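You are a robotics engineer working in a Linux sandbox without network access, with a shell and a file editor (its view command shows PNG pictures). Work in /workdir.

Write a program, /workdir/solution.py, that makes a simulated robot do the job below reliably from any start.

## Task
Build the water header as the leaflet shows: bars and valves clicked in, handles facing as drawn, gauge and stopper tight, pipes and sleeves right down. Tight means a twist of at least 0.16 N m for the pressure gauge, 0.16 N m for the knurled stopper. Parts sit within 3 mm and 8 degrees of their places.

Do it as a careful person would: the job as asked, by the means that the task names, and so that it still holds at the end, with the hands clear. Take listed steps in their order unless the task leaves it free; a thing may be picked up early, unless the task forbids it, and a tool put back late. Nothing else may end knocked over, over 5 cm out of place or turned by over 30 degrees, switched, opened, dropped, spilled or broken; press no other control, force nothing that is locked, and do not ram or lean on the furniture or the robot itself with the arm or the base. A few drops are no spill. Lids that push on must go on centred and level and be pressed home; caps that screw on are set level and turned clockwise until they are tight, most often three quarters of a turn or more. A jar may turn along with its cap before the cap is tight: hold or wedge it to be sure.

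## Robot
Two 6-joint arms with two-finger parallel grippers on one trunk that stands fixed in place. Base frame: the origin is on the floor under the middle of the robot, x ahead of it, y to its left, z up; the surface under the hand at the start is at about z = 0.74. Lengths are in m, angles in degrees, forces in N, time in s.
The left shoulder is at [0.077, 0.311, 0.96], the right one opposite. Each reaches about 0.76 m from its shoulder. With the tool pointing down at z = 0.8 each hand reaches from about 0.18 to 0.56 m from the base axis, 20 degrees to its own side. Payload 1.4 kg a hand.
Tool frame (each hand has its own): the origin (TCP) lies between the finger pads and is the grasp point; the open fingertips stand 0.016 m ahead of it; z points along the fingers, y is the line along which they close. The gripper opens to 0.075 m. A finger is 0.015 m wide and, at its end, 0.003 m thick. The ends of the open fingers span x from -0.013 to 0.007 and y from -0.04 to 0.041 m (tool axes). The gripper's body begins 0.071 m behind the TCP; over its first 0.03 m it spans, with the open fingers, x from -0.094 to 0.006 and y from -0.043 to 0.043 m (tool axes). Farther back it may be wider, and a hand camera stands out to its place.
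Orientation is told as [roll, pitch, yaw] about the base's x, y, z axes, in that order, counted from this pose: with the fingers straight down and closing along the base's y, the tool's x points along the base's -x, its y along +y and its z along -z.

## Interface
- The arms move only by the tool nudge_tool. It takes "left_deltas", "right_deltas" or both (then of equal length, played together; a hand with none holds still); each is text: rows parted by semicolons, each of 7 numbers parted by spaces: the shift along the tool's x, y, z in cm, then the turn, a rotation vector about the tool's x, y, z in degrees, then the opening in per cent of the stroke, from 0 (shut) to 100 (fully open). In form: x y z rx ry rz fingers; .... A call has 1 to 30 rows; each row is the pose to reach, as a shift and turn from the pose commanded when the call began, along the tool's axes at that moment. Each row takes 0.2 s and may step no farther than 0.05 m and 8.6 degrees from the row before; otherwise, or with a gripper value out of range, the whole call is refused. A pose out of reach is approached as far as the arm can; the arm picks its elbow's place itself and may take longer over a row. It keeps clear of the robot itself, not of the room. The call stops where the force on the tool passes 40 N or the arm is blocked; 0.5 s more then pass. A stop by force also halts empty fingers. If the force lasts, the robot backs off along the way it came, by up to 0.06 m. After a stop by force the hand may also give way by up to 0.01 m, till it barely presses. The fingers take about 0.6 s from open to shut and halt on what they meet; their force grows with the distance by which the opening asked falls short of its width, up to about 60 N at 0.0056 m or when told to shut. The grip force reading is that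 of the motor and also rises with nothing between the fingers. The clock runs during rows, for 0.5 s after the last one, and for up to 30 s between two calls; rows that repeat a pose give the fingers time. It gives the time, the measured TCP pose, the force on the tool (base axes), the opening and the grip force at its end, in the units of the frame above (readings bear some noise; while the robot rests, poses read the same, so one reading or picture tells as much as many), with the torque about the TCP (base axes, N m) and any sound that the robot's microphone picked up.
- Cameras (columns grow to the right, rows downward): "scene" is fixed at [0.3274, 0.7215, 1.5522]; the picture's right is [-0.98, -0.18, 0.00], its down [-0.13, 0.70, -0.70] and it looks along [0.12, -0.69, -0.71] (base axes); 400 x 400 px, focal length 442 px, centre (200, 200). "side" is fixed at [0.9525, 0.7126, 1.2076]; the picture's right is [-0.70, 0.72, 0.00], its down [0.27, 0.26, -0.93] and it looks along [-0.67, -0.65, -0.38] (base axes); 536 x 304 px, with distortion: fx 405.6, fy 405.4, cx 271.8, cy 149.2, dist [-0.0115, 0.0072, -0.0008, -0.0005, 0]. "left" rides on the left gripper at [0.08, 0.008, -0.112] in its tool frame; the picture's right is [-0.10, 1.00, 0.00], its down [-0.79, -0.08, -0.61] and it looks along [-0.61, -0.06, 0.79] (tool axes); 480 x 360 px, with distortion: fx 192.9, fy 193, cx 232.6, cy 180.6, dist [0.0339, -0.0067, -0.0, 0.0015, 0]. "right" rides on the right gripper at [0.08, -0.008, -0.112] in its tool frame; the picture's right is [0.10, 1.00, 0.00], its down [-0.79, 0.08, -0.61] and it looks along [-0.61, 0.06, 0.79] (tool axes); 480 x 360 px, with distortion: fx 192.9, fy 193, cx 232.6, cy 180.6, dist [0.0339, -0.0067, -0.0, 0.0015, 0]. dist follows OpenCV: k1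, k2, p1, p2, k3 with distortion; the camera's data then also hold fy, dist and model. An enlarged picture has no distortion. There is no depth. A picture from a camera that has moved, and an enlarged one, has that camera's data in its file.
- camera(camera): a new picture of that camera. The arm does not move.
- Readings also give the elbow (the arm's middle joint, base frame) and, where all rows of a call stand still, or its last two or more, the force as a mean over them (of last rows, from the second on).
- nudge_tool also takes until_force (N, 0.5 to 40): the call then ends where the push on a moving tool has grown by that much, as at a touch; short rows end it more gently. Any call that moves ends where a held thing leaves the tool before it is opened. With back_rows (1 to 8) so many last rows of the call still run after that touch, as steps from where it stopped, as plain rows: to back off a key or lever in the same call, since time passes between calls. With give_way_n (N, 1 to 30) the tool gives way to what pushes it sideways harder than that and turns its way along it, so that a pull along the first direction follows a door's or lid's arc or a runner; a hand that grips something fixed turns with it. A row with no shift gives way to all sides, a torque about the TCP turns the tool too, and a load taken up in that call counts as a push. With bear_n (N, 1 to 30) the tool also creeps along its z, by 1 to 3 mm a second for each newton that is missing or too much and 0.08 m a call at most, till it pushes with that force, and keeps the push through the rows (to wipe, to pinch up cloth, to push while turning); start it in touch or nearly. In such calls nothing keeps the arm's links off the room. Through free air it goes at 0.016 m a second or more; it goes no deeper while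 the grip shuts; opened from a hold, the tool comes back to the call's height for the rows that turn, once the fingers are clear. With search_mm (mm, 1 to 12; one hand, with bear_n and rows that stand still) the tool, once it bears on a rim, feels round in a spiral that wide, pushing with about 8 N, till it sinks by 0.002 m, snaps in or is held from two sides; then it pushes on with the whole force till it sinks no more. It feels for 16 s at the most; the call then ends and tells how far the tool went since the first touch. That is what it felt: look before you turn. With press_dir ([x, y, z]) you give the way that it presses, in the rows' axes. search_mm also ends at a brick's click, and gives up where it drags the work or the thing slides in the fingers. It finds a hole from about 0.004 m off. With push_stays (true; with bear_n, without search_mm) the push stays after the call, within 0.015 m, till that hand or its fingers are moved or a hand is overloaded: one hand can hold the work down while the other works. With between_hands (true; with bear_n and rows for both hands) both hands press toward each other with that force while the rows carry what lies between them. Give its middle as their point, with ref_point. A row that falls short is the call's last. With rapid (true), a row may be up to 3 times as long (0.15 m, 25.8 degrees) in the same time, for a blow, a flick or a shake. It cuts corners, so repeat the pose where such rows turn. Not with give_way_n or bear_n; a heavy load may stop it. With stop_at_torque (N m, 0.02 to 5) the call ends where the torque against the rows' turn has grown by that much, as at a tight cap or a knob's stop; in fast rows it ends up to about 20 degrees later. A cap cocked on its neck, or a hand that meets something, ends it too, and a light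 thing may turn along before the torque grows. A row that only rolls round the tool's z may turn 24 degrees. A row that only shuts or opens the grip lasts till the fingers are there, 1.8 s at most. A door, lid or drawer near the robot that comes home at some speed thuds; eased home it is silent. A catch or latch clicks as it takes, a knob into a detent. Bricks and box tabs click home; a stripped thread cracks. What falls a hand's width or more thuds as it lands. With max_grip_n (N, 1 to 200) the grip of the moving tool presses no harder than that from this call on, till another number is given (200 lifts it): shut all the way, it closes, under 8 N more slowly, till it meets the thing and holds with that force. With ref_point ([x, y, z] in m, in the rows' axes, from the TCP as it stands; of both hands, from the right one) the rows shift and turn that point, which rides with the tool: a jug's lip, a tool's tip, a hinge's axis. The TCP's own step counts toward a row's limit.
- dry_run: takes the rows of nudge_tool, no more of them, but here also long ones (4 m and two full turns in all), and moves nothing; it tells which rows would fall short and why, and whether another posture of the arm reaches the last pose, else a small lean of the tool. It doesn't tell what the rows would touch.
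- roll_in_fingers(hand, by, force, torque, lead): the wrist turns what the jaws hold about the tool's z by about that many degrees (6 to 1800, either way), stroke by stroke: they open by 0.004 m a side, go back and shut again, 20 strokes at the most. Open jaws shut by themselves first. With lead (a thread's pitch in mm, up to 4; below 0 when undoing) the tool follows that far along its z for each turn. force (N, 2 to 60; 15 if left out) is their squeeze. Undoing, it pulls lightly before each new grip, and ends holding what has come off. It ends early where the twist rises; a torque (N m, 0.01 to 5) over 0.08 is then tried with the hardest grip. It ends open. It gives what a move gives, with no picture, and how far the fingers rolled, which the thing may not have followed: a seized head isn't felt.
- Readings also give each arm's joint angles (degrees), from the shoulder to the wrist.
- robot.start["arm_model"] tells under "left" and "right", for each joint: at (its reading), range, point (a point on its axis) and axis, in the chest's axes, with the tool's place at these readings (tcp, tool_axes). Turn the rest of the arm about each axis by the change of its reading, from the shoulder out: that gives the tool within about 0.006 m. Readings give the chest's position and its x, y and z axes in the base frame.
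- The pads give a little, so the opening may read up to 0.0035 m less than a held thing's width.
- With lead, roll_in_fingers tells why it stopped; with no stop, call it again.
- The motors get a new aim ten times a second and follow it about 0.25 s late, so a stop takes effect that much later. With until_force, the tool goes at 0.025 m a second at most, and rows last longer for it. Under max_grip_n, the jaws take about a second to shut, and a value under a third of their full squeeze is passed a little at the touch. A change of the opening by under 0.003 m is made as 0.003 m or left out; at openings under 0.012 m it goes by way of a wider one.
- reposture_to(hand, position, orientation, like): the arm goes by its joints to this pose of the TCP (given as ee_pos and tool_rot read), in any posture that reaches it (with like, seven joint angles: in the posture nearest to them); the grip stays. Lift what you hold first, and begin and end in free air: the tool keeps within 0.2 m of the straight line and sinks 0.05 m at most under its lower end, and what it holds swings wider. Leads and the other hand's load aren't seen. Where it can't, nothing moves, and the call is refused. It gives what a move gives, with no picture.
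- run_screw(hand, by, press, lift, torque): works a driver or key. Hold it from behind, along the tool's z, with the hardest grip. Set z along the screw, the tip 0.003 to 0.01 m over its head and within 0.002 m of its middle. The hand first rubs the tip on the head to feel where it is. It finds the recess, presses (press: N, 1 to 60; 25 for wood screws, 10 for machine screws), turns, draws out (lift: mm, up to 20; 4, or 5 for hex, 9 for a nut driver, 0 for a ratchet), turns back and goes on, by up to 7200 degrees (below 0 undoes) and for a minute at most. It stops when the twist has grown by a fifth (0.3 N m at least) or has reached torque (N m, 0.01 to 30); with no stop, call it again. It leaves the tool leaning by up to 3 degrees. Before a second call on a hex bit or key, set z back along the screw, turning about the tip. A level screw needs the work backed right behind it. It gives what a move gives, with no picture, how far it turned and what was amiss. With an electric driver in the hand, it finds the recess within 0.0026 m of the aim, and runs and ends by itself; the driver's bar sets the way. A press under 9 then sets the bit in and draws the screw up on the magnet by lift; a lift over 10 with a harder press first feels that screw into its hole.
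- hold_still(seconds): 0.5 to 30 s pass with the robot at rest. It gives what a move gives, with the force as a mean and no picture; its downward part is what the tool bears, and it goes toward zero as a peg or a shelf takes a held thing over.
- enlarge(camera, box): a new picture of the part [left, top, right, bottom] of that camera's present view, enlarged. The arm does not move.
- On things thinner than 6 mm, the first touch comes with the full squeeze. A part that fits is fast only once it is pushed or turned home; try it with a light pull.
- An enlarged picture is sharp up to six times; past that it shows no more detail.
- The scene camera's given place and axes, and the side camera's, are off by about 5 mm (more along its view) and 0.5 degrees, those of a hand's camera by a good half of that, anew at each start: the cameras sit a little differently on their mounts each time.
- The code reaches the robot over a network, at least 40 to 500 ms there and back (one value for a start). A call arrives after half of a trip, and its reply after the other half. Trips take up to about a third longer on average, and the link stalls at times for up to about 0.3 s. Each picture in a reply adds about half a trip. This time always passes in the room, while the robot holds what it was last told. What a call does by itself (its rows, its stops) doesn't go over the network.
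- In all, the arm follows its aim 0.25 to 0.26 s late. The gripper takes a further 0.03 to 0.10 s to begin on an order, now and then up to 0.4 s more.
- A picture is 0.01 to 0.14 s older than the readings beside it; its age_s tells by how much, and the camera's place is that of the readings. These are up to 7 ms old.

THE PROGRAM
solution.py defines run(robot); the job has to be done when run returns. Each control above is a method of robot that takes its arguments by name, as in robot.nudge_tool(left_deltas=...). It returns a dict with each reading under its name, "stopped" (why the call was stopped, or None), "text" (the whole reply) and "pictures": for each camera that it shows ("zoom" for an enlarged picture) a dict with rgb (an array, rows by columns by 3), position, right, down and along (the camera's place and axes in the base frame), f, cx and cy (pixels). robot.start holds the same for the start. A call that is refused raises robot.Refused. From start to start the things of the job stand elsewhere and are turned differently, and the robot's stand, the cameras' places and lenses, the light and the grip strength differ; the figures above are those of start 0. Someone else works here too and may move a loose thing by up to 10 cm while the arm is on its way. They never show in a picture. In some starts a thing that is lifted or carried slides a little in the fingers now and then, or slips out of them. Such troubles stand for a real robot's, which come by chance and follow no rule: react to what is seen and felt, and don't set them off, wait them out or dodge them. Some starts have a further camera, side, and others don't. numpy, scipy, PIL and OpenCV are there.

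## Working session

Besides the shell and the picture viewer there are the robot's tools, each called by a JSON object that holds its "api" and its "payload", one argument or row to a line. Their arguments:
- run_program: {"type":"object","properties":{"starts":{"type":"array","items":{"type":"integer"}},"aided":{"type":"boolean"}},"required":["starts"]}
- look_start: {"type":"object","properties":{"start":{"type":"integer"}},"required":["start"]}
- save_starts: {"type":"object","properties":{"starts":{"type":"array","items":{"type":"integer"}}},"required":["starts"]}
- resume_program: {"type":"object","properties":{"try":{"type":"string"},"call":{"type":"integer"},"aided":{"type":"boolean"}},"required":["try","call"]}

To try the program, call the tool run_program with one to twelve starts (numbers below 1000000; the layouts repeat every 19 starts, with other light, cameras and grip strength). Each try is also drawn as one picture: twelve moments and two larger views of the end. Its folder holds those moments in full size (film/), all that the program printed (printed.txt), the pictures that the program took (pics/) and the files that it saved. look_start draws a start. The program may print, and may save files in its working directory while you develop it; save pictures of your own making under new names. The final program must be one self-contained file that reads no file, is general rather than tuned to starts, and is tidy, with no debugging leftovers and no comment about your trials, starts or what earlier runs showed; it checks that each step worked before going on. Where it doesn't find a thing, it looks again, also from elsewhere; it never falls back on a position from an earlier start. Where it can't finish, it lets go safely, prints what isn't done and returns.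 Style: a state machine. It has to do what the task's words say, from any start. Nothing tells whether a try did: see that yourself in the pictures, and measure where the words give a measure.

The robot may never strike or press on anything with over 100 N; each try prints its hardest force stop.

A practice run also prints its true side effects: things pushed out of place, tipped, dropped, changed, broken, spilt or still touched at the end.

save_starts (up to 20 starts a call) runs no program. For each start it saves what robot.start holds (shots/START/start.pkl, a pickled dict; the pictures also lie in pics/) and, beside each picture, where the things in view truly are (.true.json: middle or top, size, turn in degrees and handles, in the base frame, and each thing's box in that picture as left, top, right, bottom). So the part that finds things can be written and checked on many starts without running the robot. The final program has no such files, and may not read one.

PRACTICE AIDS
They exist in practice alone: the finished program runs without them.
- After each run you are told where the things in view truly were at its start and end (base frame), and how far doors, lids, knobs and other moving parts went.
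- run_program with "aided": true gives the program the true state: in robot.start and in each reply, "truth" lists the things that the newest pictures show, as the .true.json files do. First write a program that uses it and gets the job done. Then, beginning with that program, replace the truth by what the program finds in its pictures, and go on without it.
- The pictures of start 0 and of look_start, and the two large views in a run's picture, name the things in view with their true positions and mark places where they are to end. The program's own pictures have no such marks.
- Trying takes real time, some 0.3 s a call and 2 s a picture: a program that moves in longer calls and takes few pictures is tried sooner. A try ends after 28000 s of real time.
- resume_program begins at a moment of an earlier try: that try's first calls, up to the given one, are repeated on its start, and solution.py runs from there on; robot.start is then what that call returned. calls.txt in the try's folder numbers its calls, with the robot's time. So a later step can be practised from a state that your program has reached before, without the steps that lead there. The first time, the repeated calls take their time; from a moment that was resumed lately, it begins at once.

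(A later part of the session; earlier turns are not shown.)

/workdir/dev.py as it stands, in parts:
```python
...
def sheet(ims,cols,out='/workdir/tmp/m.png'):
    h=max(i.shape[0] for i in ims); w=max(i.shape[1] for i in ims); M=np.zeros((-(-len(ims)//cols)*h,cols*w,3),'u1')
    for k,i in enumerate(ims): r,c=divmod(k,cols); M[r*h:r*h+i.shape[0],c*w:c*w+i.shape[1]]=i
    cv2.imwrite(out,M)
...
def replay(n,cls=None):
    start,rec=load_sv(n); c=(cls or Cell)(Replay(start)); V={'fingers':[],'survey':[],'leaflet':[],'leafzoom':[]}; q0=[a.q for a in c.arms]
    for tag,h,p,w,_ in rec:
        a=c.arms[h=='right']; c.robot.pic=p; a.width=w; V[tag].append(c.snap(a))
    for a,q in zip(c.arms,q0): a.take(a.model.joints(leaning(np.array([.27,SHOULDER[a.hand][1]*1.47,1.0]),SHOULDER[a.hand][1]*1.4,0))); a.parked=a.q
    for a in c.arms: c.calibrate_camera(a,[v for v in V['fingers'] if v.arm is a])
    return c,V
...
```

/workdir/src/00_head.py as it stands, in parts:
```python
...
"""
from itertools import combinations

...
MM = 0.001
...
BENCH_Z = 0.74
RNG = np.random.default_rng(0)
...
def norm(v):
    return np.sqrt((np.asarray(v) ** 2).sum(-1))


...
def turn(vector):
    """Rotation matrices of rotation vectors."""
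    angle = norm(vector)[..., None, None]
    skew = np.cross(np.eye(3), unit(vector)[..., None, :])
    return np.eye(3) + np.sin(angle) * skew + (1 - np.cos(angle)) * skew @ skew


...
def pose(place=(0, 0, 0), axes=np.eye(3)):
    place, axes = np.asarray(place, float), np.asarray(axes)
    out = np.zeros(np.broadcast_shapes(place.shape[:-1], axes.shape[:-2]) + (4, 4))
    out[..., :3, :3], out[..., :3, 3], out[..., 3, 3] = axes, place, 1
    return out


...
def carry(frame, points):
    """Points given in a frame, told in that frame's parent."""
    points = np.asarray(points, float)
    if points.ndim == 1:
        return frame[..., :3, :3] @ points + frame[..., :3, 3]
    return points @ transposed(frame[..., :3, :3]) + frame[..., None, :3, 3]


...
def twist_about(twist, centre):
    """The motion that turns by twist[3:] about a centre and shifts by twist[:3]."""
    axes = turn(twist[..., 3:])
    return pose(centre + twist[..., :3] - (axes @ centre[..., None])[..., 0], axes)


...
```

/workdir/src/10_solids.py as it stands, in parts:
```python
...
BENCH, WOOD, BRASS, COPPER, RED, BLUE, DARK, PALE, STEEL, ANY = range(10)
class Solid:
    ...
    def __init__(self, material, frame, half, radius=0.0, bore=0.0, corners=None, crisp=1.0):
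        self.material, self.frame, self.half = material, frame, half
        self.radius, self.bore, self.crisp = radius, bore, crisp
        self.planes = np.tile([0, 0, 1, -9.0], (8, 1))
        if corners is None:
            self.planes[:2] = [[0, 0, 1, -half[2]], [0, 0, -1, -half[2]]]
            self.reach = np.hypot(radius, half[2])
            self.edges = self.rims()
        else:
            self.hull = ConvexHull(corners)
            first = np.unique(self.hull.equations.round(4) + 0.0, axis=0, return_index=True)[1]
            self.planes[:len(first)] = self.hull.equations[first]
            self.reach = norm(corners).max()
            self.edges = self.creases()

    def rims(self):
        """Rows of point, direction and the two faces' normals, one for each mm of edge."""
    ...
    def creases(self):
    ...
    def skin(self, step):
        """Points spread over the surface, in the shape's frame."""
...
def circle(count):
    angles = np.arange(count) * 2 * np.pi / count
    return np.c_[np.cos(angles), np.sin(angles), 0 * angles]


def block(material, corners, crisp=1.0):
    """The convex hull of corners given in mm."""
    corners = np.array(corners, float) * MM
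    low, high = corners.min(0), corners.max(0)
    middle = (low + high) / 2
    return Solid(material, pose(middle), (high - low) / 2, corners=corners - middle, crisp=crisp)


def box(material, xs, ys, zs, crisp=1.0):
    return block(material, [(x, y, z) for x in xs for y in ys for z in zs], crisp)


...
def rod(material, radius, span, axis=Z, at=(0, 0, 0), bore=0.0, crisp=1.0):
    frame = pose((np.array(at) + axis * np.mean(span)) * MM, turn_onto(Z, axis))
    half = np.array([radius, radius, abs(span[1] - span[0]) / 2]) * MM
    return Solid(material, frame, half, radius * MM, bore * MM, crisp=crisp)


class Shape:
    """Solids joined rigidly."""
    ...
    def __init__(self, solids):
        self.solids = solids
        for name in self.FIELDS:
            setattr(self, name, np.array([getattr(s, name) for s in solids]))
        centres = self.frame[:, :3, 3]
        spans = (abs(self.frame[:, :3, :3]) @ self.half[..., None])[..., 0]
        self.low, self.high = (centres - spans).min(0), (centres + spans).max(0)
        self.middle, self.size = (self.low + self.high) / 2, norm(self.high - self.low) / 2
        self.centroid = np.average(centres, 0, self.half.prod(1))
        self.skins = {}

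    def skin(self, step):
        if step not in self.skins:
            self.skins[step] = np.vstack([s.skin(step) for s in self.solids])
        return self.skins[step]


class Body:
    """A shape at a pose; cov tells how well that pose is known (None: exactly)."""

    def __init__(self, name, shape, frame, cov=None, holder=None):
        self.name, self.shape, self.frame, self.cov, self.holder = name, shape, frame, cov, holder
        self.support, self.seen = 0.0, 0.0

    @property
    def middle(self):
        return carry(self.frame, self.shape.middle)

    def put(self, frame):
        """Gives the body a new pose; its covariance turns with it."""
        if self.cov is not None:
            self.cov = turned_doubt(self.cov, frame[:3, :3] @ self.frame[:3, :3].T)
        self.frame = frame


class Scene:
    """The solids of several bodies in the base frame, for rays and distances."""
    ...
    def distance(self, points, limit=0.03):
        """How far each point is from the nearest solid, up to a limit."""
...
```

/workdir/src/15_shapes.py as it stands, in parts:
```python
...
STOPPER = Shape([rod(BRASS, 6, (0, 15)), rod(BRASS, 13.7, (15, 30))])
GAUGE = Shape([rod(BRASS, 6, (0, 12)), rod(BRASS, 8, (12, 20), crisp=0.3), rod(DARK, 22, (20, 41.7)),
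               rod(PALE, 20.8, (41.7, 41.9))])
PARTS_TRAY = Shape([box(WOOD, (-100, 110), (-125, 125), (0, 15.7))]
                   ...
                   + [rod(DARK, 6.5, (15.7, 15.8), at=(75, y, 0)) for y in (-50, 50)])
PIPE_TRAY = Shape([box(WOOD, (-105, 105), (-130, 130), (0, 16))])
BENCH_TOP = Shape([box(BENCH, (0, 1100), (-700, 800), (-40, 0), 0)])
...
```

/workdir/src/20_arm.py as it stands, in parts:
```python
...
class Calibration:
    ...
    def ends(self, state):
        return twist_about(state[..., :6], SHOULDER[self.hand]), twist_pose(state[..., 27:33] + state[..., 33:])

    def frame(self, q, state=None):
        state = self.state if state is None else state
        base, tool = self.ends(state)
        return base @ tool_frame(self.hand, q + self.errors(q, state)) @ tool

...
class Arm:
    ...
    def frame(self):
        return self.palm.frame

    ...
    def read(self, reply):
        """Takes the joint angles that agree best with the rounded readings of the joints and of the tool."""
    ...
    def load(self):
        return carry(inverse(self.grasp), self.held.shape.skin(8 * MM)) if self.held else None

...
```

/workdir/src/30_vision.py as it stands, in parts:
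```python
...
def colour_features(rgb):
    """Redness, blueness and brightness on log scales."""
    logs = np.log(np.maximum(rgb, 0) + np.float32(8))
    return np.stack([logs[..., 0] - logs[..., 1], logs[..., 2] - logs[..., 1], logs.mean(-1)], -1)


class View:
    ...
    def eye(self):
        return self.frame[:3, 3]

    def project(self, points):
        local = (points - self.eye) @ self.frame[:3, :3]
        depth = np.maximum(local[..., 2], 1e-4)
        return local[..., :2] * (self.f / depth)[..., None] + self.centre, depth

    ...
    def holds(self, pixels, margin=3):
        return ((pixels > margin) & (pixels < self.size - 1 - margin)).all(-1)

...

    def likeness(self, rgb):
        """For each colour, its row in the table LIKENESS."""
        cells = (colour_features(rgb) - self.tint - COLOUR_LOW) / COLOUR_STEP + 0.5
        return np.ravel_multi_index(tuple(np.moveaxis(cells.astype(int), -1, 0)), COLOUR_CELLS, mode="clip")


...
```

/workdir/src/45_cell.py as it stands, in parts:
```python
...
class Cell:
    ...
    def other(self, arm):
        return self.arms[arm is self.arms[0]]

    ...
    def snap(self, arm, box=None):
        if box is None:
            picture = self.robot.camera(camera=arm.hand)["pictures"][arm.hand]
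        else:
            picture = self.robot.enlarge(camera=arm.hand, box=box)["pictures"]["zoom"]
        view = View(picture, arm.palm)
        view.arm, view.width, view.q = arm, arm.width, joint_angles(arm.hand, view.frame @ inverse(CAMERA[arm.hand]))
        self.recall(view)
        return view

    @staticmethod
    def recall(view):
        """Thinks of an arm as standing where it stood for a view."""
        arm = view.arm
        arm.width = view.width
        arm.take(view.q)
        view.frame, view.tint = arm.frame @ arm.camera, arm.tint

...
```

View /workdir/tmp/m.png

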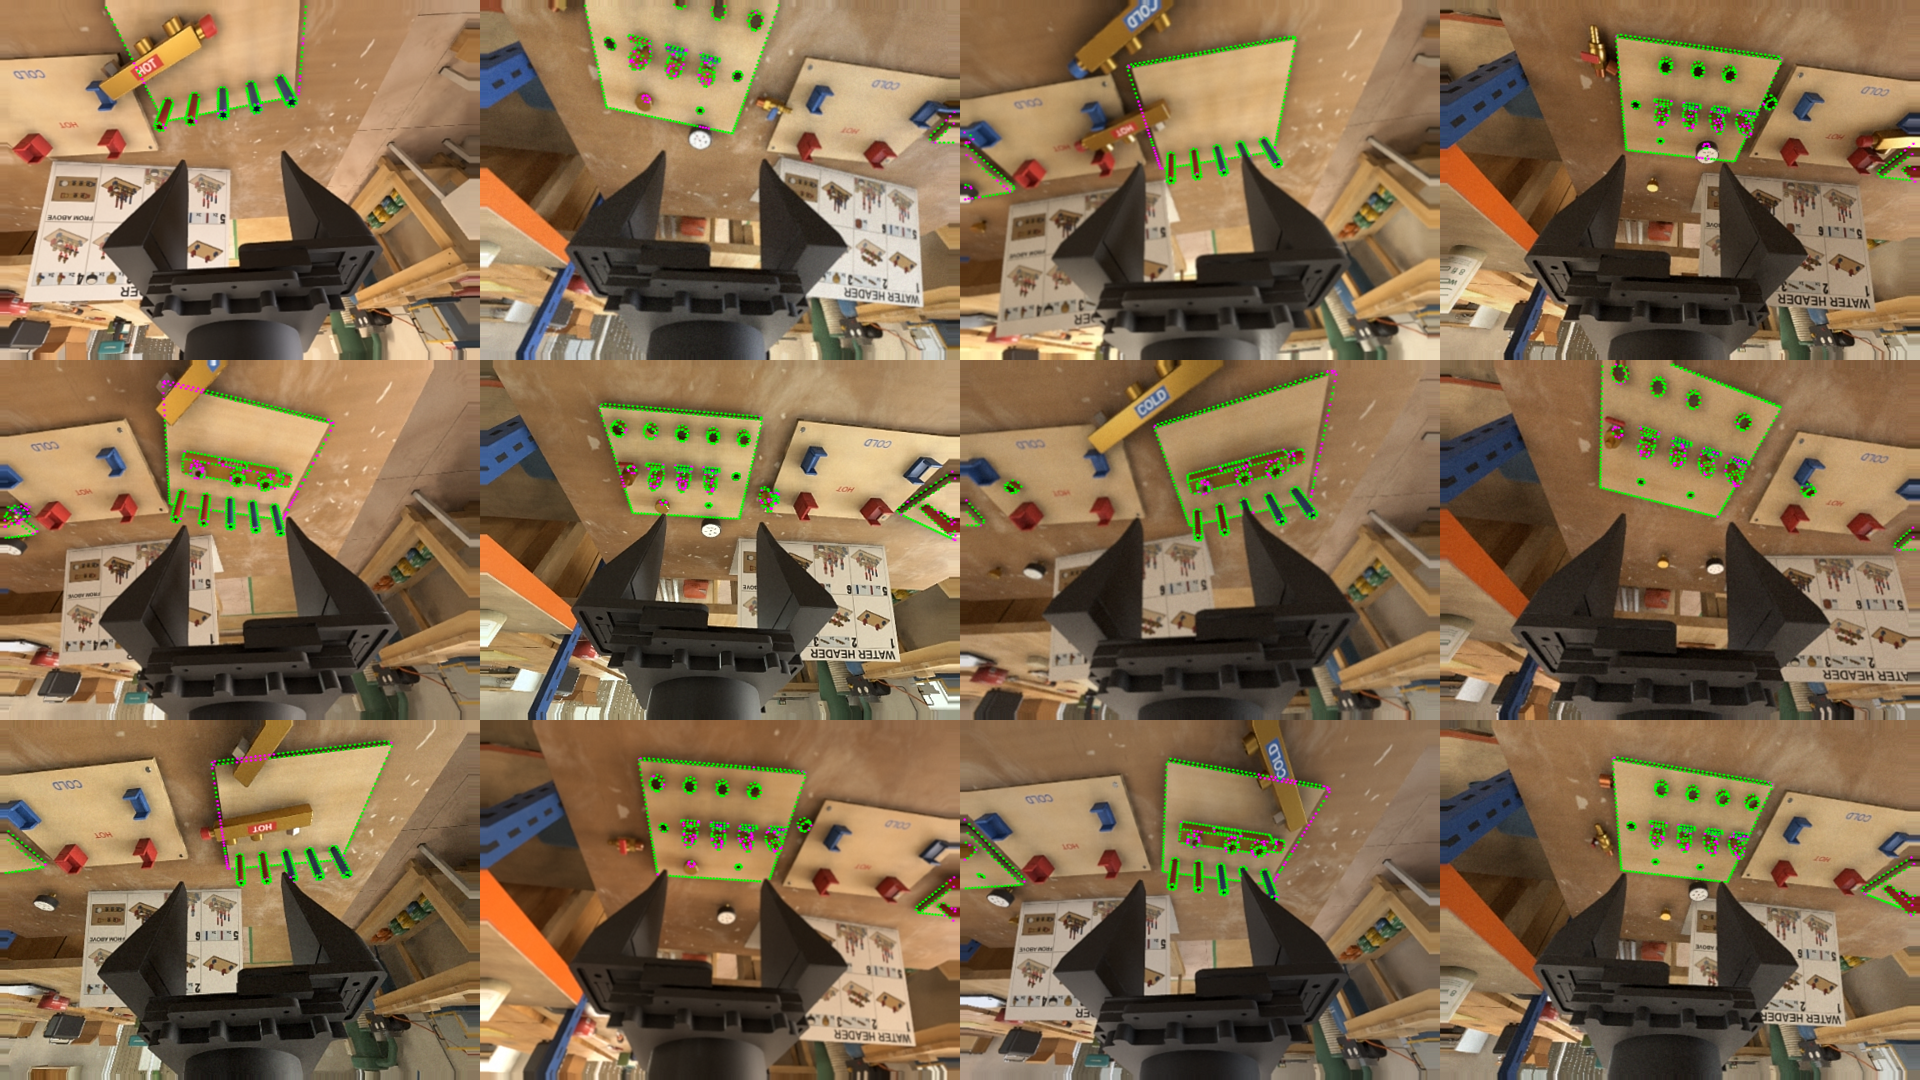

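```bash
cd /workdir && cat > exp/colour1.py <<'EOF'
exec(open('/workdir/dev.py').read())
D=np.load('/workdir/data/col0.npy'); names='BENCH WOOD BRASS COPPER RED BLUE DARK PALE STEEL'.split()
for n in range(19):
    print(n,*[str(np.median(D[(D[:,4]==n)&(D[:,5]==h)&(D[:,3]==BENCH),:3],0)) for h in(0,1)],'wood',np.median(D[(D[:,4]==n)&(D[:,5]==1)&(D[:,3]==WOOD),:3],0),'brass',np.median(D[(D[:,4]==n)&(D[:,5]==1)&(D[:,3]==BRASS),:3],0),'cop',np.median(D[(D[:,4]==n)&(D[:,5]==1)&(D[:,3]==COPPER),:3],0))
N=D.copy()
for n in range(19):
    for h in(0,1):
        m=(D[:,4]==n)&(D[:,5]==h); N[m,:3]-=np.median(D[m&(D[:,3]==BENCH),:3],0)
cols=[(90,130,170),(170,220,240),(0,220,255),(0,110,255),(0,0,255),(255,80,0),(120,120,120),(255,255,255),(0,255,0)]
im=np.zeros((700,1500,3),'u1')
for r in N[RNG.permutation(len(N))[:60000]]:
    im[int(np.clip(400-r[1]*230,0,699)),int(np.clip(330+r[0]*300,0,699))]=cols[int(r[3])]
    im[int(np.clip(400-r[1]*230,0,699)),int(np.clip(1250+r[2]*230,700,1499))]=cols[int(r[3])]
cv2.imwrite('/workdir/tmp/m.png',im)
EOF
python exp/colour1.py
```

```text
0 [ 0.26 -0.33  4.92] [ 0.18 -0.25  4.93] wood [ 0.15 -0.28  5.17] brass [ 0.36 -0.84  4.41] cop [ 0.6  -0.64  4.28]
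1 [ 0.23 -0.31  4.84] [ 0.28 -0.37  4.73] wood [ 0.23 -0.37  4.93] brass [ 0.44 -1.    4.03] cop [ 0.68 -0.76  3.93]
2 [ 0.29 -0.36  4.78] [ 0.22 -0.33  4.88] wood [ 0.17 -0.34  5.06] brass [ 0.38 -0.96  4.2 ] cop [ 0.59 -0.69  4.2 ]
3 [ 0.25 -0.33  4.76] [ 0.28 -0.35  4.68] wood [ 0.22 -0.35  4.95] brass [ 0.42 -0.93  4.15] cop [ 0.66 -0.73  4.07]
4 [ 0.25 -0.36  4.69] [ 0.33 -0.39  4.59] wood [ 0.26 -0.41  4.86] brass [ 0.46 -0.99  4.03] cop [ 0.68 -0.75  3.93]
5 [ 0.22 -0.27  4.87] [ 0.26 -0.34  4.8 ] wood [ 0.19 -0.33  5.01] brass [ 0.39 -0.93  4.13] cop [ 0.62 -0.71  4.08]
6 [ 0.3  -0.35  4.8 ] [ 0.31 -0.35  4.74] wood [ 0.24 -0.35  4.95] brass [ 0.47 -1.    4.07] cop [ 0.7  -0.76  4.03]
7 [ 0.27 -0.33  4.86] [ 0.31 -0.34  4.39] wood [ 0.23 -0.31  4.71] brass [ 0.44 -0.92  3.85] cop [ 0.69 -0.74  3.72]
8 [ 0.28 -0.36  4.94] [ 0.24 -0.34  4.89] wood [ 0.18 -0.31  5.06] brass [ 0.4  -0.94  4.07] cop [ 0.64 -0.72  4.09]
9 [ 0.28 -0.35  4.54] [ 0.29 -0.36  4.51] wood [ 0.23 -0.36  4.7 ] brass [ 0.41 -0.93  3.92] cop [ 0.63 -0.7   3.87]
10 [ 0.21 -0.3   4.91] [ 0.23 -0.32  4.96] wood [ 0.19 -0.32  5.14] brass [ 0.4  -0.91  4.26] cop [ 0.62 -0.67  4.3 ]
11 [ 0.21 -0.32  4.96] [ 0.24 -0.34  4.91] wood [ 0.17 -0.29  5.15] brass [ 0.36 -0.83  4.44] cop [ 0.58 -0.61  4.32]
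12 [ 0.24 -0.29  4.72] [ 0.3  -0.33  4.7 ] wood [ 0.24 -0.34  4.88] brass [ 0.43 -0.91  4.1 ] cop [ 0.67 -0.7   4.01]
13 [ 0.29 -0.35  4.72] [ 0.28 -0.36  4.65] wood [ 0.21 -0.36  4.9 ] brass [ 0.41 -0.97  4.03] cop [ 0.64 -0.75  3.98]
14 [ 0.18 -0.25  4.87] [ 0.23 -0.3   4.57] wood [ 0.17 -0.3   4.88] brass [ 0.35 -0.82  4.19] cop [ 0.65 -0.77  3.93]
15 [ 0.28 -0.32  4.59] [ 0.3  -0.33  4.47] wood [ 0.22 -0.3   4.8 ] brass [ 0.4  -0.84  4.07] cop [ 0.66 -0.7   3.84]
16 [ 0.31 -0.35  4.79] [ 0.27 -0.35  4.82] wood [ 0.21 -0.32  5.08] brass [ 0.41 -0.88  4.26] cop [ 0.62 -0.66  4.24]
17 [ 0.25 -0.36  4.88] [ 0.32 -0.42  4.84] wood [ 0.24 -0.37  5.13] brass [ 0.45 -0.99  4.25] cop [ 0.7  -0.81  4.21]
18 [ 0.26 -0.31  4.75] [ 0.26 -0.33  4.52] wood [ 0.21 -0.34  4.74] brass [ 0.41 -0.95  3.86] cop [ 0.64 -0.7   3.82]
```

View /workdir/tmp/m.png

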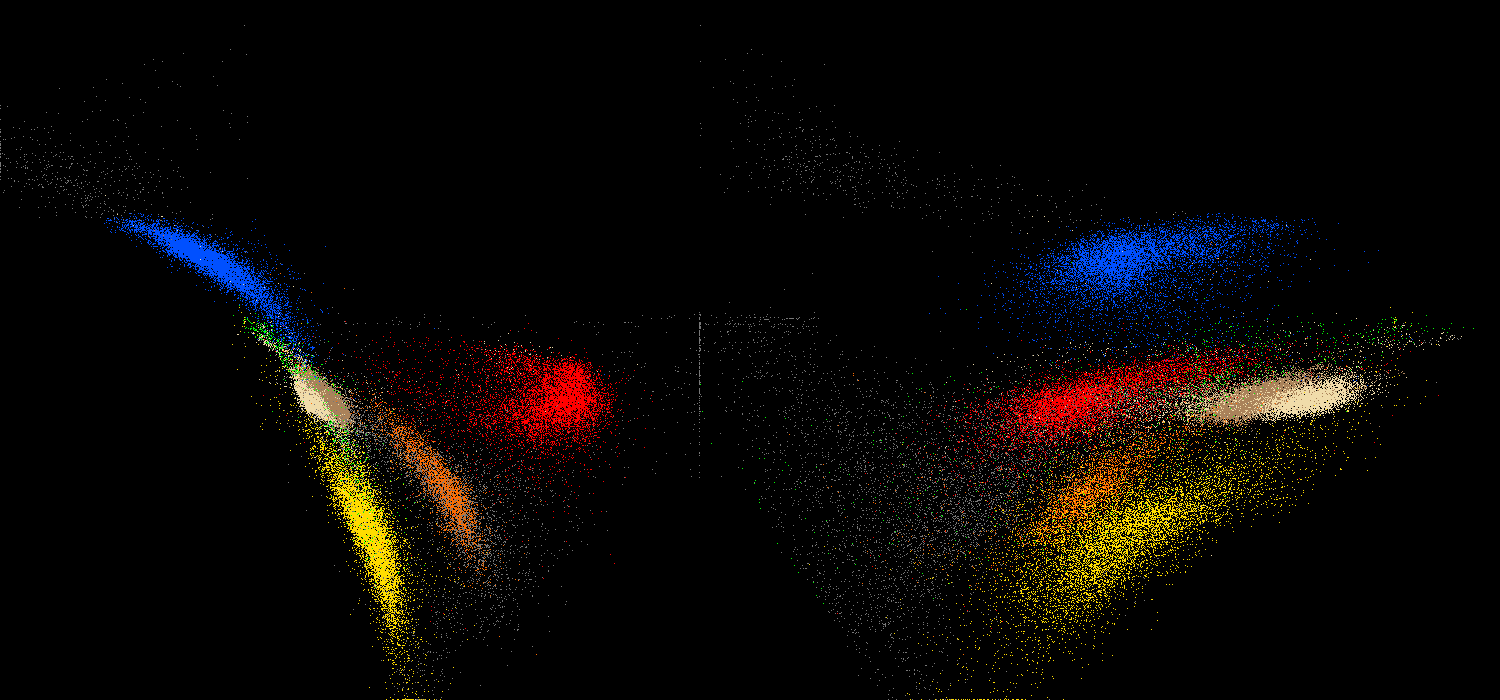

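```bash
cd /workdir && cat > src/25_colours.py <<'EOF'
# ---------------------------------------------------------------- colours

COLOUR_LOW, COLOUR_STEP, COLOUR_CELLS = np.array([-1.0, -1.4, -2.4]), np.array([0.015, 0.025, 0.1]), (140, 100, 36)

# A material's colours lie along a line of (redness, blueness), told against the bench's own colour.
# Then come the line's width, the range of brightness and the softness of that range's ends.
COLOURS = ((BENCH, (-0.05, 0.07), (0.03, -0.03), 0.022, (-0.3, 0.1), 0.16),
           (BENCH, (0.00, 0.00), (0.13, -0.12), 0.035, (-0.9, -0.2), 0.25),
           (WOOD, (-0.11, 0.06), (-0.035, -0.05), 0.022, (0.1, 0.6), 0.16),
           (WOOD, (-0.04, -0.04), (0.07, -0.17), 0.025, (-0.7, -0.1), 0.25),
           (BRASS, (0.04, -0.33), (0.27, -1.15), 0.055, (-1.5, 0.3), 0.3),
           (BRASS, (-0.13, -0.16), (0.04, -0.5), 0.05, (0.0, 0.8), 0.2),
           (COPPER, (0.25, -0.15), (0.54, -0.72), 0.055, (-1.7, 0.3), 0.3),
           (RED, (0.35, 0.08), (0.85, 0.02), 0.11, (-1.7, 0.3), 0.3),
           (BLUE, (-0.33, 0.52), (-0.75, 0.85), 0.085, (-1.7, 0.3), 0.3),
           (DARK, (-0.24, 0.32), (-0.06, 0.12), 0.06, (-2.5, -0.9), 0.25),
           (PALE, (-0.24, 0.32), (-0.13, 0.19), 0.04, (-0.1, 1.2), 0.25),
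           (STEEL, (-0.24, 0.32), (-0.1, 0.15), 0.045, (-1.0, 1.2), 0.3))


def likeness_table():
    """For each cell of colour, how well it suits each material, from 0 to 1."""
    cells = np.indices(COLOUR_CELLS).reshape(3, -1).T * COLOUR_STEP + COLOUR_LOW
    table = np.zeros((len(cells), ANY + 1), np.float32)
    for material, start, end, width, (low, high), softness in COLOURS:
        line, offset = np.subtract(end, start), cells[:, :2] - start
        aside = norm(offset - np.clip(offset @ line / (line @ line), 0, 1)[:, None] * line) / width
        beyond = (cells[:, 2] - np.clip(cells[:, 2], low, high)) / softness
        table[:, material] = np.maximum(table[:, material], (1 + (aside ** 2 + beyond ** 2) / 6) ** -3)
    table /= np.maximum(table.max(1, keepdims=True), 0.05)
    table[:, ANY] = 1
    return table


LIKENESS = likeness_table()
EOF
cat > tmp/t2.py <<'EOF'
exec(open('/workdir/dev.py').read())
cols=np.array([(60,80,110),(170,220,240),(0,220,255),(0,110,255),(0,0,255),(255,80,0),(40,40,40),(255,255,255),(0,255,0)],float)
ims=[]
for n,k in ((7,15),(9,6),(14,15),(0,6)):
    c,V=replay(n); v=V['survey'][k]; u=V['survey'][k-5]
    v.tint=np.median(colour_features(u.rgb[10:120,120:360]).reshape(-1,3),0); 
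    F=colour_features(v.rgb[:150]); d=F-v.tint; m=(abs(d[...,0])<.08)&(abs(d[...,1])<.08)&(d[...,0]+.5*d[...,1]>-.025); print(v.tint,np.median(F[m],0)); v.tint[2]=np.median(F[m][:,2])
    Lk=LIKENESS[v.likeness(cv2.GaussianBlur(v.rgb,(0,0),.7))][...,:9]**2
    ims+=[v.rgb[:230,:,::-1].clip(0,255).astype('u1'),(Lk@cols/(Lk.sum(-1,keepdims=True)+1e-6))[:230].astype('u1')]
sheet([cv2.resize(i,None,fx=1.7,fy=1.7) for i in ims],2)
EOF
python tmp/t2.py
```

```text
[ 0.29 -0.32  4.43] [ 0.32 -0.35  4.37]
[ 0.31 -0.42  4.45] [ 0.33 -0.44  4.34]
[ 0.23 -0.29  4.6 ] [ 0.26 -0.32  4.55]
[ 0.27 -0.33  4.85] [ 0.28 -0.34  4.9 ]
```

View /workdir/tmp/m.png

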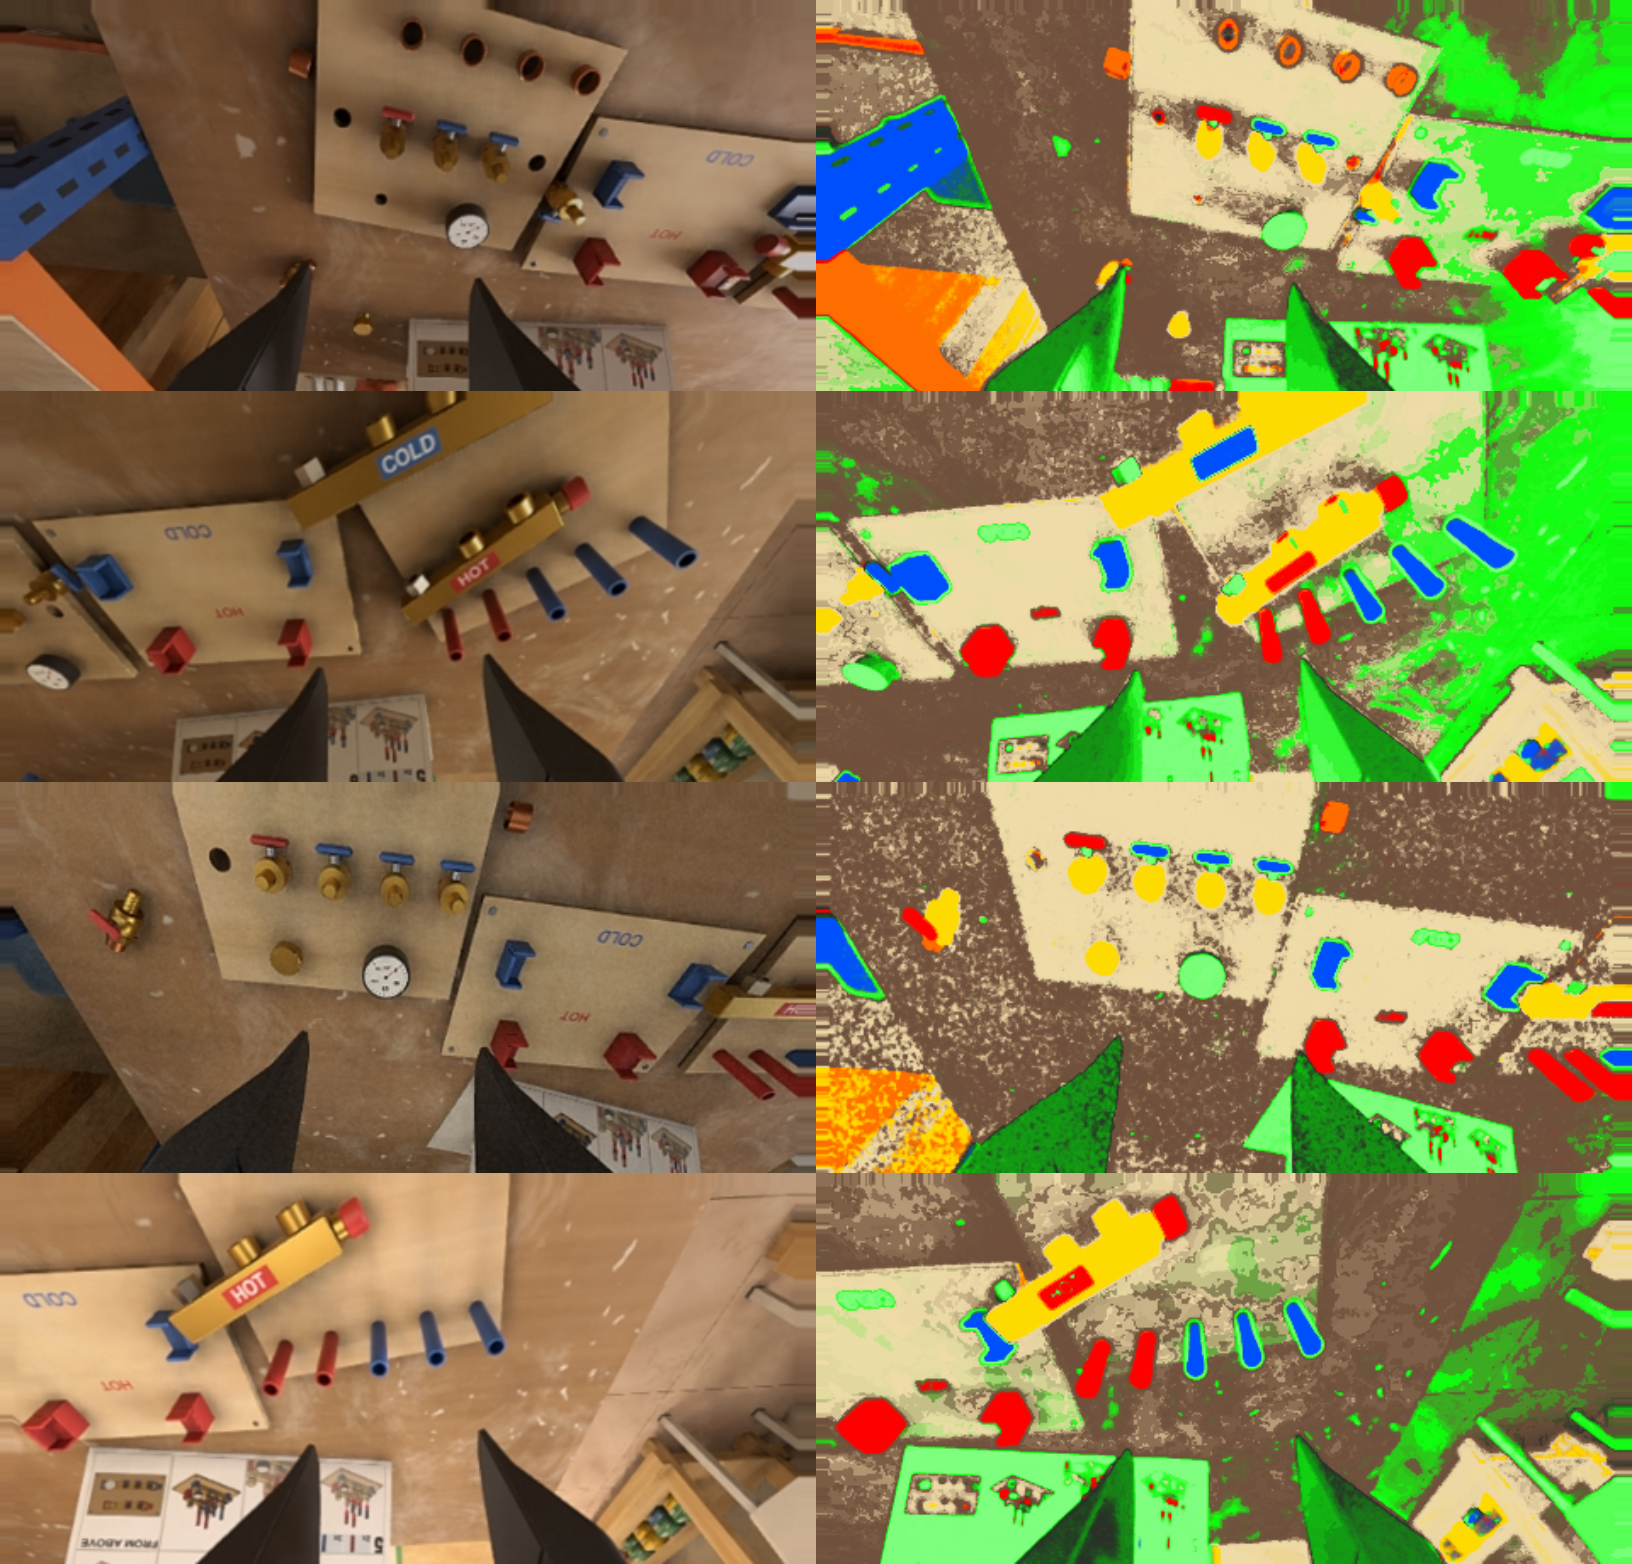

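```bash
cd /workdir && python - <<'EOF'
s=open('src/25_colours.py').read()
s=s.replace("""((BENCH, (-0.05, 0.07), (0.03, -0.03), 0.022, (-0.3, 0.1), 0.16),""","""((BENCH, (-0.11, 0.17), (0.03, -0.03), 0.024, (-0.3, 0.25), 0.2),""")
s=s.replace("(WOOD, (-0.11, 0.06), (-0.035, -0.05), 0.022, (0.1, 0.6), 0.16)","(WOOD, (-0.15, 0.12), (-0.035, -0.05), 0.022, (0.05, 0.7), 0.2)")
s=s.replace("(PALE, (-0.24, 0.32), (-0.13, 0.19), 0.04, (-0.1, 1.2), 0.25)","(PALE, (-0.26, 0.36), (-0.16, 0.24), 0.04, (0.0, 1.2), 0.25)")
s=s.replace("(STEEL, (-0.24, 0.32), (-0.1, 0.15), 0.045, (-1.0, 1.2), 0.3)","(STEEL, (-0.26, 0.36), (-0.16, 0.23), 0.05, (-1.0, 1.2), 0.3)")
open('src/25_colours.py','w').write(s)

s=open('src/10_solids.py').read()
s=s.replace('''        return self.skins[step]

''','''        return self.skins[step]

    @cached_property
    def swatches(self):
        """About a hundred points on the outer surface, their materials and weights; rare materials weigh more."""
        step = np.sqrt(sum((s.half * np.roll(s.half, 1)).sum() for s in self.solids) / 150)
        parts = [s.skin(min(step, s.reach)) for s in self.solids]
        points, materials = np.vstack(parts), np.repeat(self.material, [len(p) for p in parts])
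        outer = Scene([Body("", self, pose())]).distance(points) > -0.1 * MM
        outer &= (points[:, 2] > 0) | (materials != WOOD)
        chosen = [RNG.permutation(np.nonzero(outer & (materials == m))[0]) for m in np.unique(materials)]
        counts = np.sqrt([len(c) for c in chosen])
        chosen = np.concatenate([c[:int(1 + 110 * n / counts.sum())] for c, n in zip(chosen, counts)])
        return points[chosen], materials[chosen]

    @cached_property
    def hull(self):
        points = self.skin(max(4 * MM, self.size / 12))
        return points[ConvexHull(points).vertices]

''',1)
s=s.replace("About a hundred points on the outer surface, their materials and weights; rare materials weigh more.","About a hundred points on the outer surface and their materials; rare materials get more than their share.")
open('src/10_solids.py','w').write(s)
s=open('src/00_head.py').read()
s=s.replace("from itertools import combinations","from functools import cached_property\nfrom itertools import combinations")
open('src/00_head.py','w').write(s)

s=open('src/15_shapes.py').read()
s=s.replace("PIPE_TRAY = Shape([box(WOOD, (-105, 105), (-130, 130), (0, 16))])","""PIPE_TRAY = Shape([box(WOOD, (-105, 105), (-125, 125), (0, 15.7))])
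LEAFLET = Shape([block(PALE, [(x + 0.42 * z, y, z) for x in (0, 4) for y in (-190, 190) for z in (0, 260)])])""")
s=s.replace("GAUGE = Shape([rod(BRASS, 6, (0, 12)), rod(BRASS, 8, (12, 20), crisp=0.3), rod(DARK, 22, (20, 41.7)),\n               rod(PALE, 20.8, (41.7, 41.9))])",
"GAUGE = Shape([rod(BRASS, 6.5, (0, 12)), rod(BRASS, 8, (12, 20), crisp=0.3), rod(DARK, 23.3, (20, 41.7)),\n               rod(PALE, 21.3, (41.7, 41.9))])")
open('src/15_shapes.py','w').write(s)

s=open('src/30_vision.py').read()
s=s.replace('''    def likeness(self, rgb):''','''    def adapt(self, tint):
        """Takes the bench's hue as known, and its brightness from the wood in this picture."""
        colours = colour_features(self.rgb[::6, ::6]).reshape(-1, 3)
        wooden = norm(colours[:, :2] - tint[:2]) < 0.07
        self.tint = np.r_[tint[:2], np.median(np.r_[colours[wooden, 2] - 0.05, [tint[2]] * 150])]

    def likeness(self, rgb):''')
open('src/30_vision.py','w').write(s)
s=open('src/45_cell.py').read()
s=s.replace("view.frame, view.tint = arm.frame @ arm.camera, arm.tint","view.frame = arm.frame @ arm.camera\n        view.adapt(arm.tint)")
open('src/45_cell.py','w').write(s)
EOF
cat > src/35_finder.py <<'EOF'
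# ---------------------------------------------------------------- finding things

WORKSPACE = np.array([[0.17, -0.6], [0.9, 0.68]])


class Finder:
    """Searches views for the pose at which a shape covers the most of its own colours and the least of the bench."""

    def __init__(self, views):
        self.views = views
        ground = LIKENESS[:, [BENCH, WOOD]].max(1, keepdims=True)
        table = np.clip(1.15 * LIKENESS - 0.85 * ground - 0.15, -1, 1)
        table[:, WOOD] = LIKENESS[:, WOOD] - LIKENESS[:, BENCH]
        table[:, ANY] = 1 - ground[:, 0]
        table = (100 * table).astype(np.int8)
        self.votes = [cv2.GaussianBlur(table[view.likeness(cv2.GaussianBlur(view.rgb, (0, 0), 0.6))].astype(np.int16),
                                       (0, 0), 0.9).astype(np.int8) for view in views]
        for view, votes in zip(views, self.votes):
            votes[self.mask(view, view.hiders, 5)] = 0
            votes[[0, -1]] = votes[:, [0, -1]] = 0

    @staticmethod
    def mask(view, solids, margin):
        mask = np.zeros(view.size[::-1], np.uint8)
        for points in solids:
            pixels, depth = view.project(points)
            if (depth > 0.01).sum() > 2:
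                hull = cv2.convexHull(np.clip(pixels[depth > 0.01], -5000, 5000).round().astype(np.int32))
                cv2.fillConvexPoly(mask, hull, 1)
        return cv2.dilate(mask, np.ones((2 * margin + 1,) * 2, np.uint8)) > 0

    def explain(self, body):
        """A known body takes the votes of the pixels that it accounts for."""
        plain = body.shape.material == WOOD
        for view, votes in zip(self.views, self.votes):
            margin = int(1.5 + 2 * MM * view.f / norm(body.middle - view.eye))
            solids = body.corners()
            mask = self.mask(view, [s for s, p in zip(solids, plain) if not p], margin)
            votes[mask & (votes[..., ANY] > 25)] = 0
            if plain.any():
                votes[self.mask(view, [solids[0]], 0), WOOD] = -50

    def tally(self, points, materials):
        """The weighted votes for points (..., m, 3), and the weight of all that vote at all."""
        total, weight = np.zeros((2,) + points.shape[:-2])
        flat, middle = points.reshape(-1, 3).astype(np.float32), points.mean(-2)
        for view, votes in zip(self.views, self.votes):
            pixels, depth = view.project(middle)
            share = np.minimum(view.f / depth / 600, 1.3) ** 2
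            if view.holds(pixels, -40 - 0.4 * np.ptp(points[0], axis=0).max() * view.f / depth[:, None]).any():
                local = (flat - view.eye.astype(np.float32)) @ view.frame[:3, :3].astype(np.float32)
                scale = view.f / np.maximum(local[:, 2], 1e-3)
                column, row = (np.clip(local[:, i] * scale + np.float32(view.centre[i] + 0.5), 0, view.size[i] - 1)
                               .astype(np.int32).reshape(points.shape[:-1]) for i in (0, 1))
                cast = votes[row, column, materials]
                total += share * cast.mean(-1) / 100
                weight += share * abs(cast).mean(-1) / 100
        return total, weight

    def score(self, shape, frames):
        points, materials = shape.swatches
        return self.tally(carry(frames, points), materials)

    def seeds(self, shape, region):
        """Points over the bench that most views show in the shape's main colour."""
        material = np.bincount(shape.swatches[1]).argmax()
        points = [np.zeros((0, 3))]
        for view, votes in zip(self.views, self.votes):
            pixels = np.argwhere(votes[..., material] > 50)[:, ::-1]
            if len(pixels):
                rays = view.rays(pixels[RNG.integers(len(pixels), size=1500)].astype(float))
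                heights = BENCH_Z + RNG.uniform(0.002, 0.02 + min(2 * shape.size, 0.06), len(rays))
                points.append(view.eye + rays * ((heights - view.eye[2]) / np.minimum(rays[:, 2], -0.01))[:, None])
        points = np.vstack(points)
        points = points[((points[:, :2] > region[0]) & (points[:, :2] < region[1])).all(1)]
        if not len(points):
            return points
        total, weight = self.tally(points[:, None], material)
        merit = total / (weight + 0.7)
        points = points[np.argsort(-merit)[:max(1, (merit > 0.55 * merit.max()).sum())]]
        return points[np.sort(np.unique((points / (shape.size / 3)).round(), axis=0, return_index=True)[1])][:150]

    def hunt(self, shape, ground, region=WORKSPACE, yaws=np.pi, flat=False):
        """Likely frames of a shape that rests on the ground, the best first; a flat one lies level on the bench."""
        seeds = self.seeds(shape, region)
        if not len(seeds):
            return []
        count = 3500
        rolls = RNG.integers(4, size=count) * np.pi / 2 + RNG.normal(size=count) * 0.1
        if shape.high[1] > 0.05:
            tips = turn(np.outer(rolls, Y))
        else:
            lying = RNG.integers(2, size=count)
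            tips = turn(np.outer(lying * np.pi / 2, Y)) @ turn(np.outer(RNG.uniform(-np.pi, np.pi, count), Z))
        axes = turn(np.outer(RNG.uniform(-yaws, yaws, count), Z)) @ (np.eye(3) if flat else tips)
        own = shape.swatches[0][shape.swatches[1] == np.bincount(shape.swatches[1]).argmax()]
        own = (own[RNG.integers(len(own), size=count)] + shape.centroid) / 2 if not flat else own[RNG.integers(len(own), size=count)]
        frames = pose(seeds[RNG.integers(len(seeds), size=count)] - (axes @ own[..., None])[..., 0], axes)
        frames[:, 2, 3] -= frames[:, 2, 3] - BENCH_Z if flat else ground.gap(shape, frames)

        def merit(tries):
            gap = ground.gap(shape, tries)
            sunk = BENCH_Z - carry(tries, shape.hull)[..., 2].min(-1)
            total = self.score(shape, tries)[0]
            return total - abs(total) * (not flat) * (np.maximum(gap - MM, 0) + np.maximum(sunk - MM, 0)) / (25 * MM)

        free = np.array([1, 1, 0, 0, 0, 1] if flat else [1] * 6)
        spread = np.r_[[0.004 + 0.12 * shape.size] * 2, 0.005, 0.15, 0.15, 0.2] * free
        merits = merit(frames)
        for keep, brood, size in ((40, 25, 1), (24, 25, 0.8), (14, 30, 0.6), (8, 40, 0.4), (6, 40, 0.25), (5, 40, 0.15)):
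            frames = self.distinct(shape, frames[np.argsort(-merits)], keep)
            twists = RNG.normal(size=(len(frames), brood, 6)) * spread * size * RNG.uniform(0.3, 1.3, (brood, 1))
            twists[..., 3:5] *= min(1, 0.05 / shape.size)
            twists[:, 0] = 0
            tries = twist_about(twists, carry(frames, shape.middle)[:, None]) @ frames[:, None]
            merits = merit(tries.reshape(-1, 4, 4)).reshape(len(frames), brood)
            frames, merits = tries[np.arange(len(frames)), merits.argmax(1)], merits.max(1)
        return list(self.distinct(shape, frames[np.argsort(-merits)], 5))

    @staticmethod
    def distinct(shape, frames, count):
        """The first frames that differ clearly from those before them."""
        marks = carry(frames, shape.middle)
        axes = frames[:, :3, 2:3] if shape.round else frames[:, :3, :3]
        left, chosen = np.arange(len(frames)), []
        while len(left) and len(chosen) < count:
            chosen.append(left[0])
            agree = (axes[left] * axes[left[0]]).sum(1)
            alike = (abs(agree) if shape.reversible else agree).min(1) > 0.85
            left = left[(norm(marks[left] - marks[left[0]]) > 0.004 + 0.3 * shape.size) | ~alike]
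        return frames[chosen]


class Ground:
    """The heights of the bench and of the flat things on it."""

    CELL = 2 * MM

    def __init__(self, bodies):
        self.map = np.full((600, 900), BENCH_Z, np.float32)
        for body in bodies:
            if body.shape.material[0] == WOOD:
                corners = body.corners()[0]
                cv2.fillConvexPoly(self.map, cv2.convexHull(self.cells(corners)[:, ::-1].copy()), corners[:, 2].max())

    def cells(self, points):
        return np.clip((points[..., :2] + [0, 0.9]) / self.CELL + 0.5, 0, [599, 899]).astype(np.int32)

    def height(self, points):
        cells = self.cells(points)
        return self.map[cells[..., 0], cells[..., 1]]

    def gap(self, shape, frames):
        """How far a shape is above the ground at each frame."""
        points = carry(frames, np.vstack([shape.swatches[0], shape.hull]))
        return (points[..., 2] - self.height(points)).min(-1)
EOF
python - <<'EOF'
s=open('/workdir/src/10_solids.py').read()
s=s.replace('''        self.skins = {}
''','''        self.round = bool(self.radius.all())
        self.reversible = self.round and len(solids) == 1
        self.skins = {}
''')
s=s.replace('''    def put(self, frame):''','''    def corners(self):
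        """For each solid, points whose hull it is."""
        return [carry(self.frame, solid.corners) for solid in self.shape.solids]

    def put(self, frame):''')
s=s.replace('''            self.edges = self.rims()
''','''            self.edges = self.rims()
            corners = np.vstack([radius * circle(12) + half[2] * end for end in (Z, -Z)])
''')
s=s.replace('''            self.edges = self.creases()
''','''            self.edges = self.creases()
        self.corners = carry(frame, corners)
''')
open('/workdir/src/10_solids.py','w').write(s)
s=open('/workdir/src/45_cell.py').read()
s=s.replace('''        self.recall(view)
        return view
''','''        self.recall(view)
        bodies = arm.bodies[:3] + ([arm.held] if arm.held else []) + self.other(arm).bodies
        view.hiders = [points for body in bodies for points in body.corners()]
        view.told = view.frame
        return view
''',1)
open('/workdir/src/45_cell.py','w').write(s)
EOF
```

```text
(no output)
```

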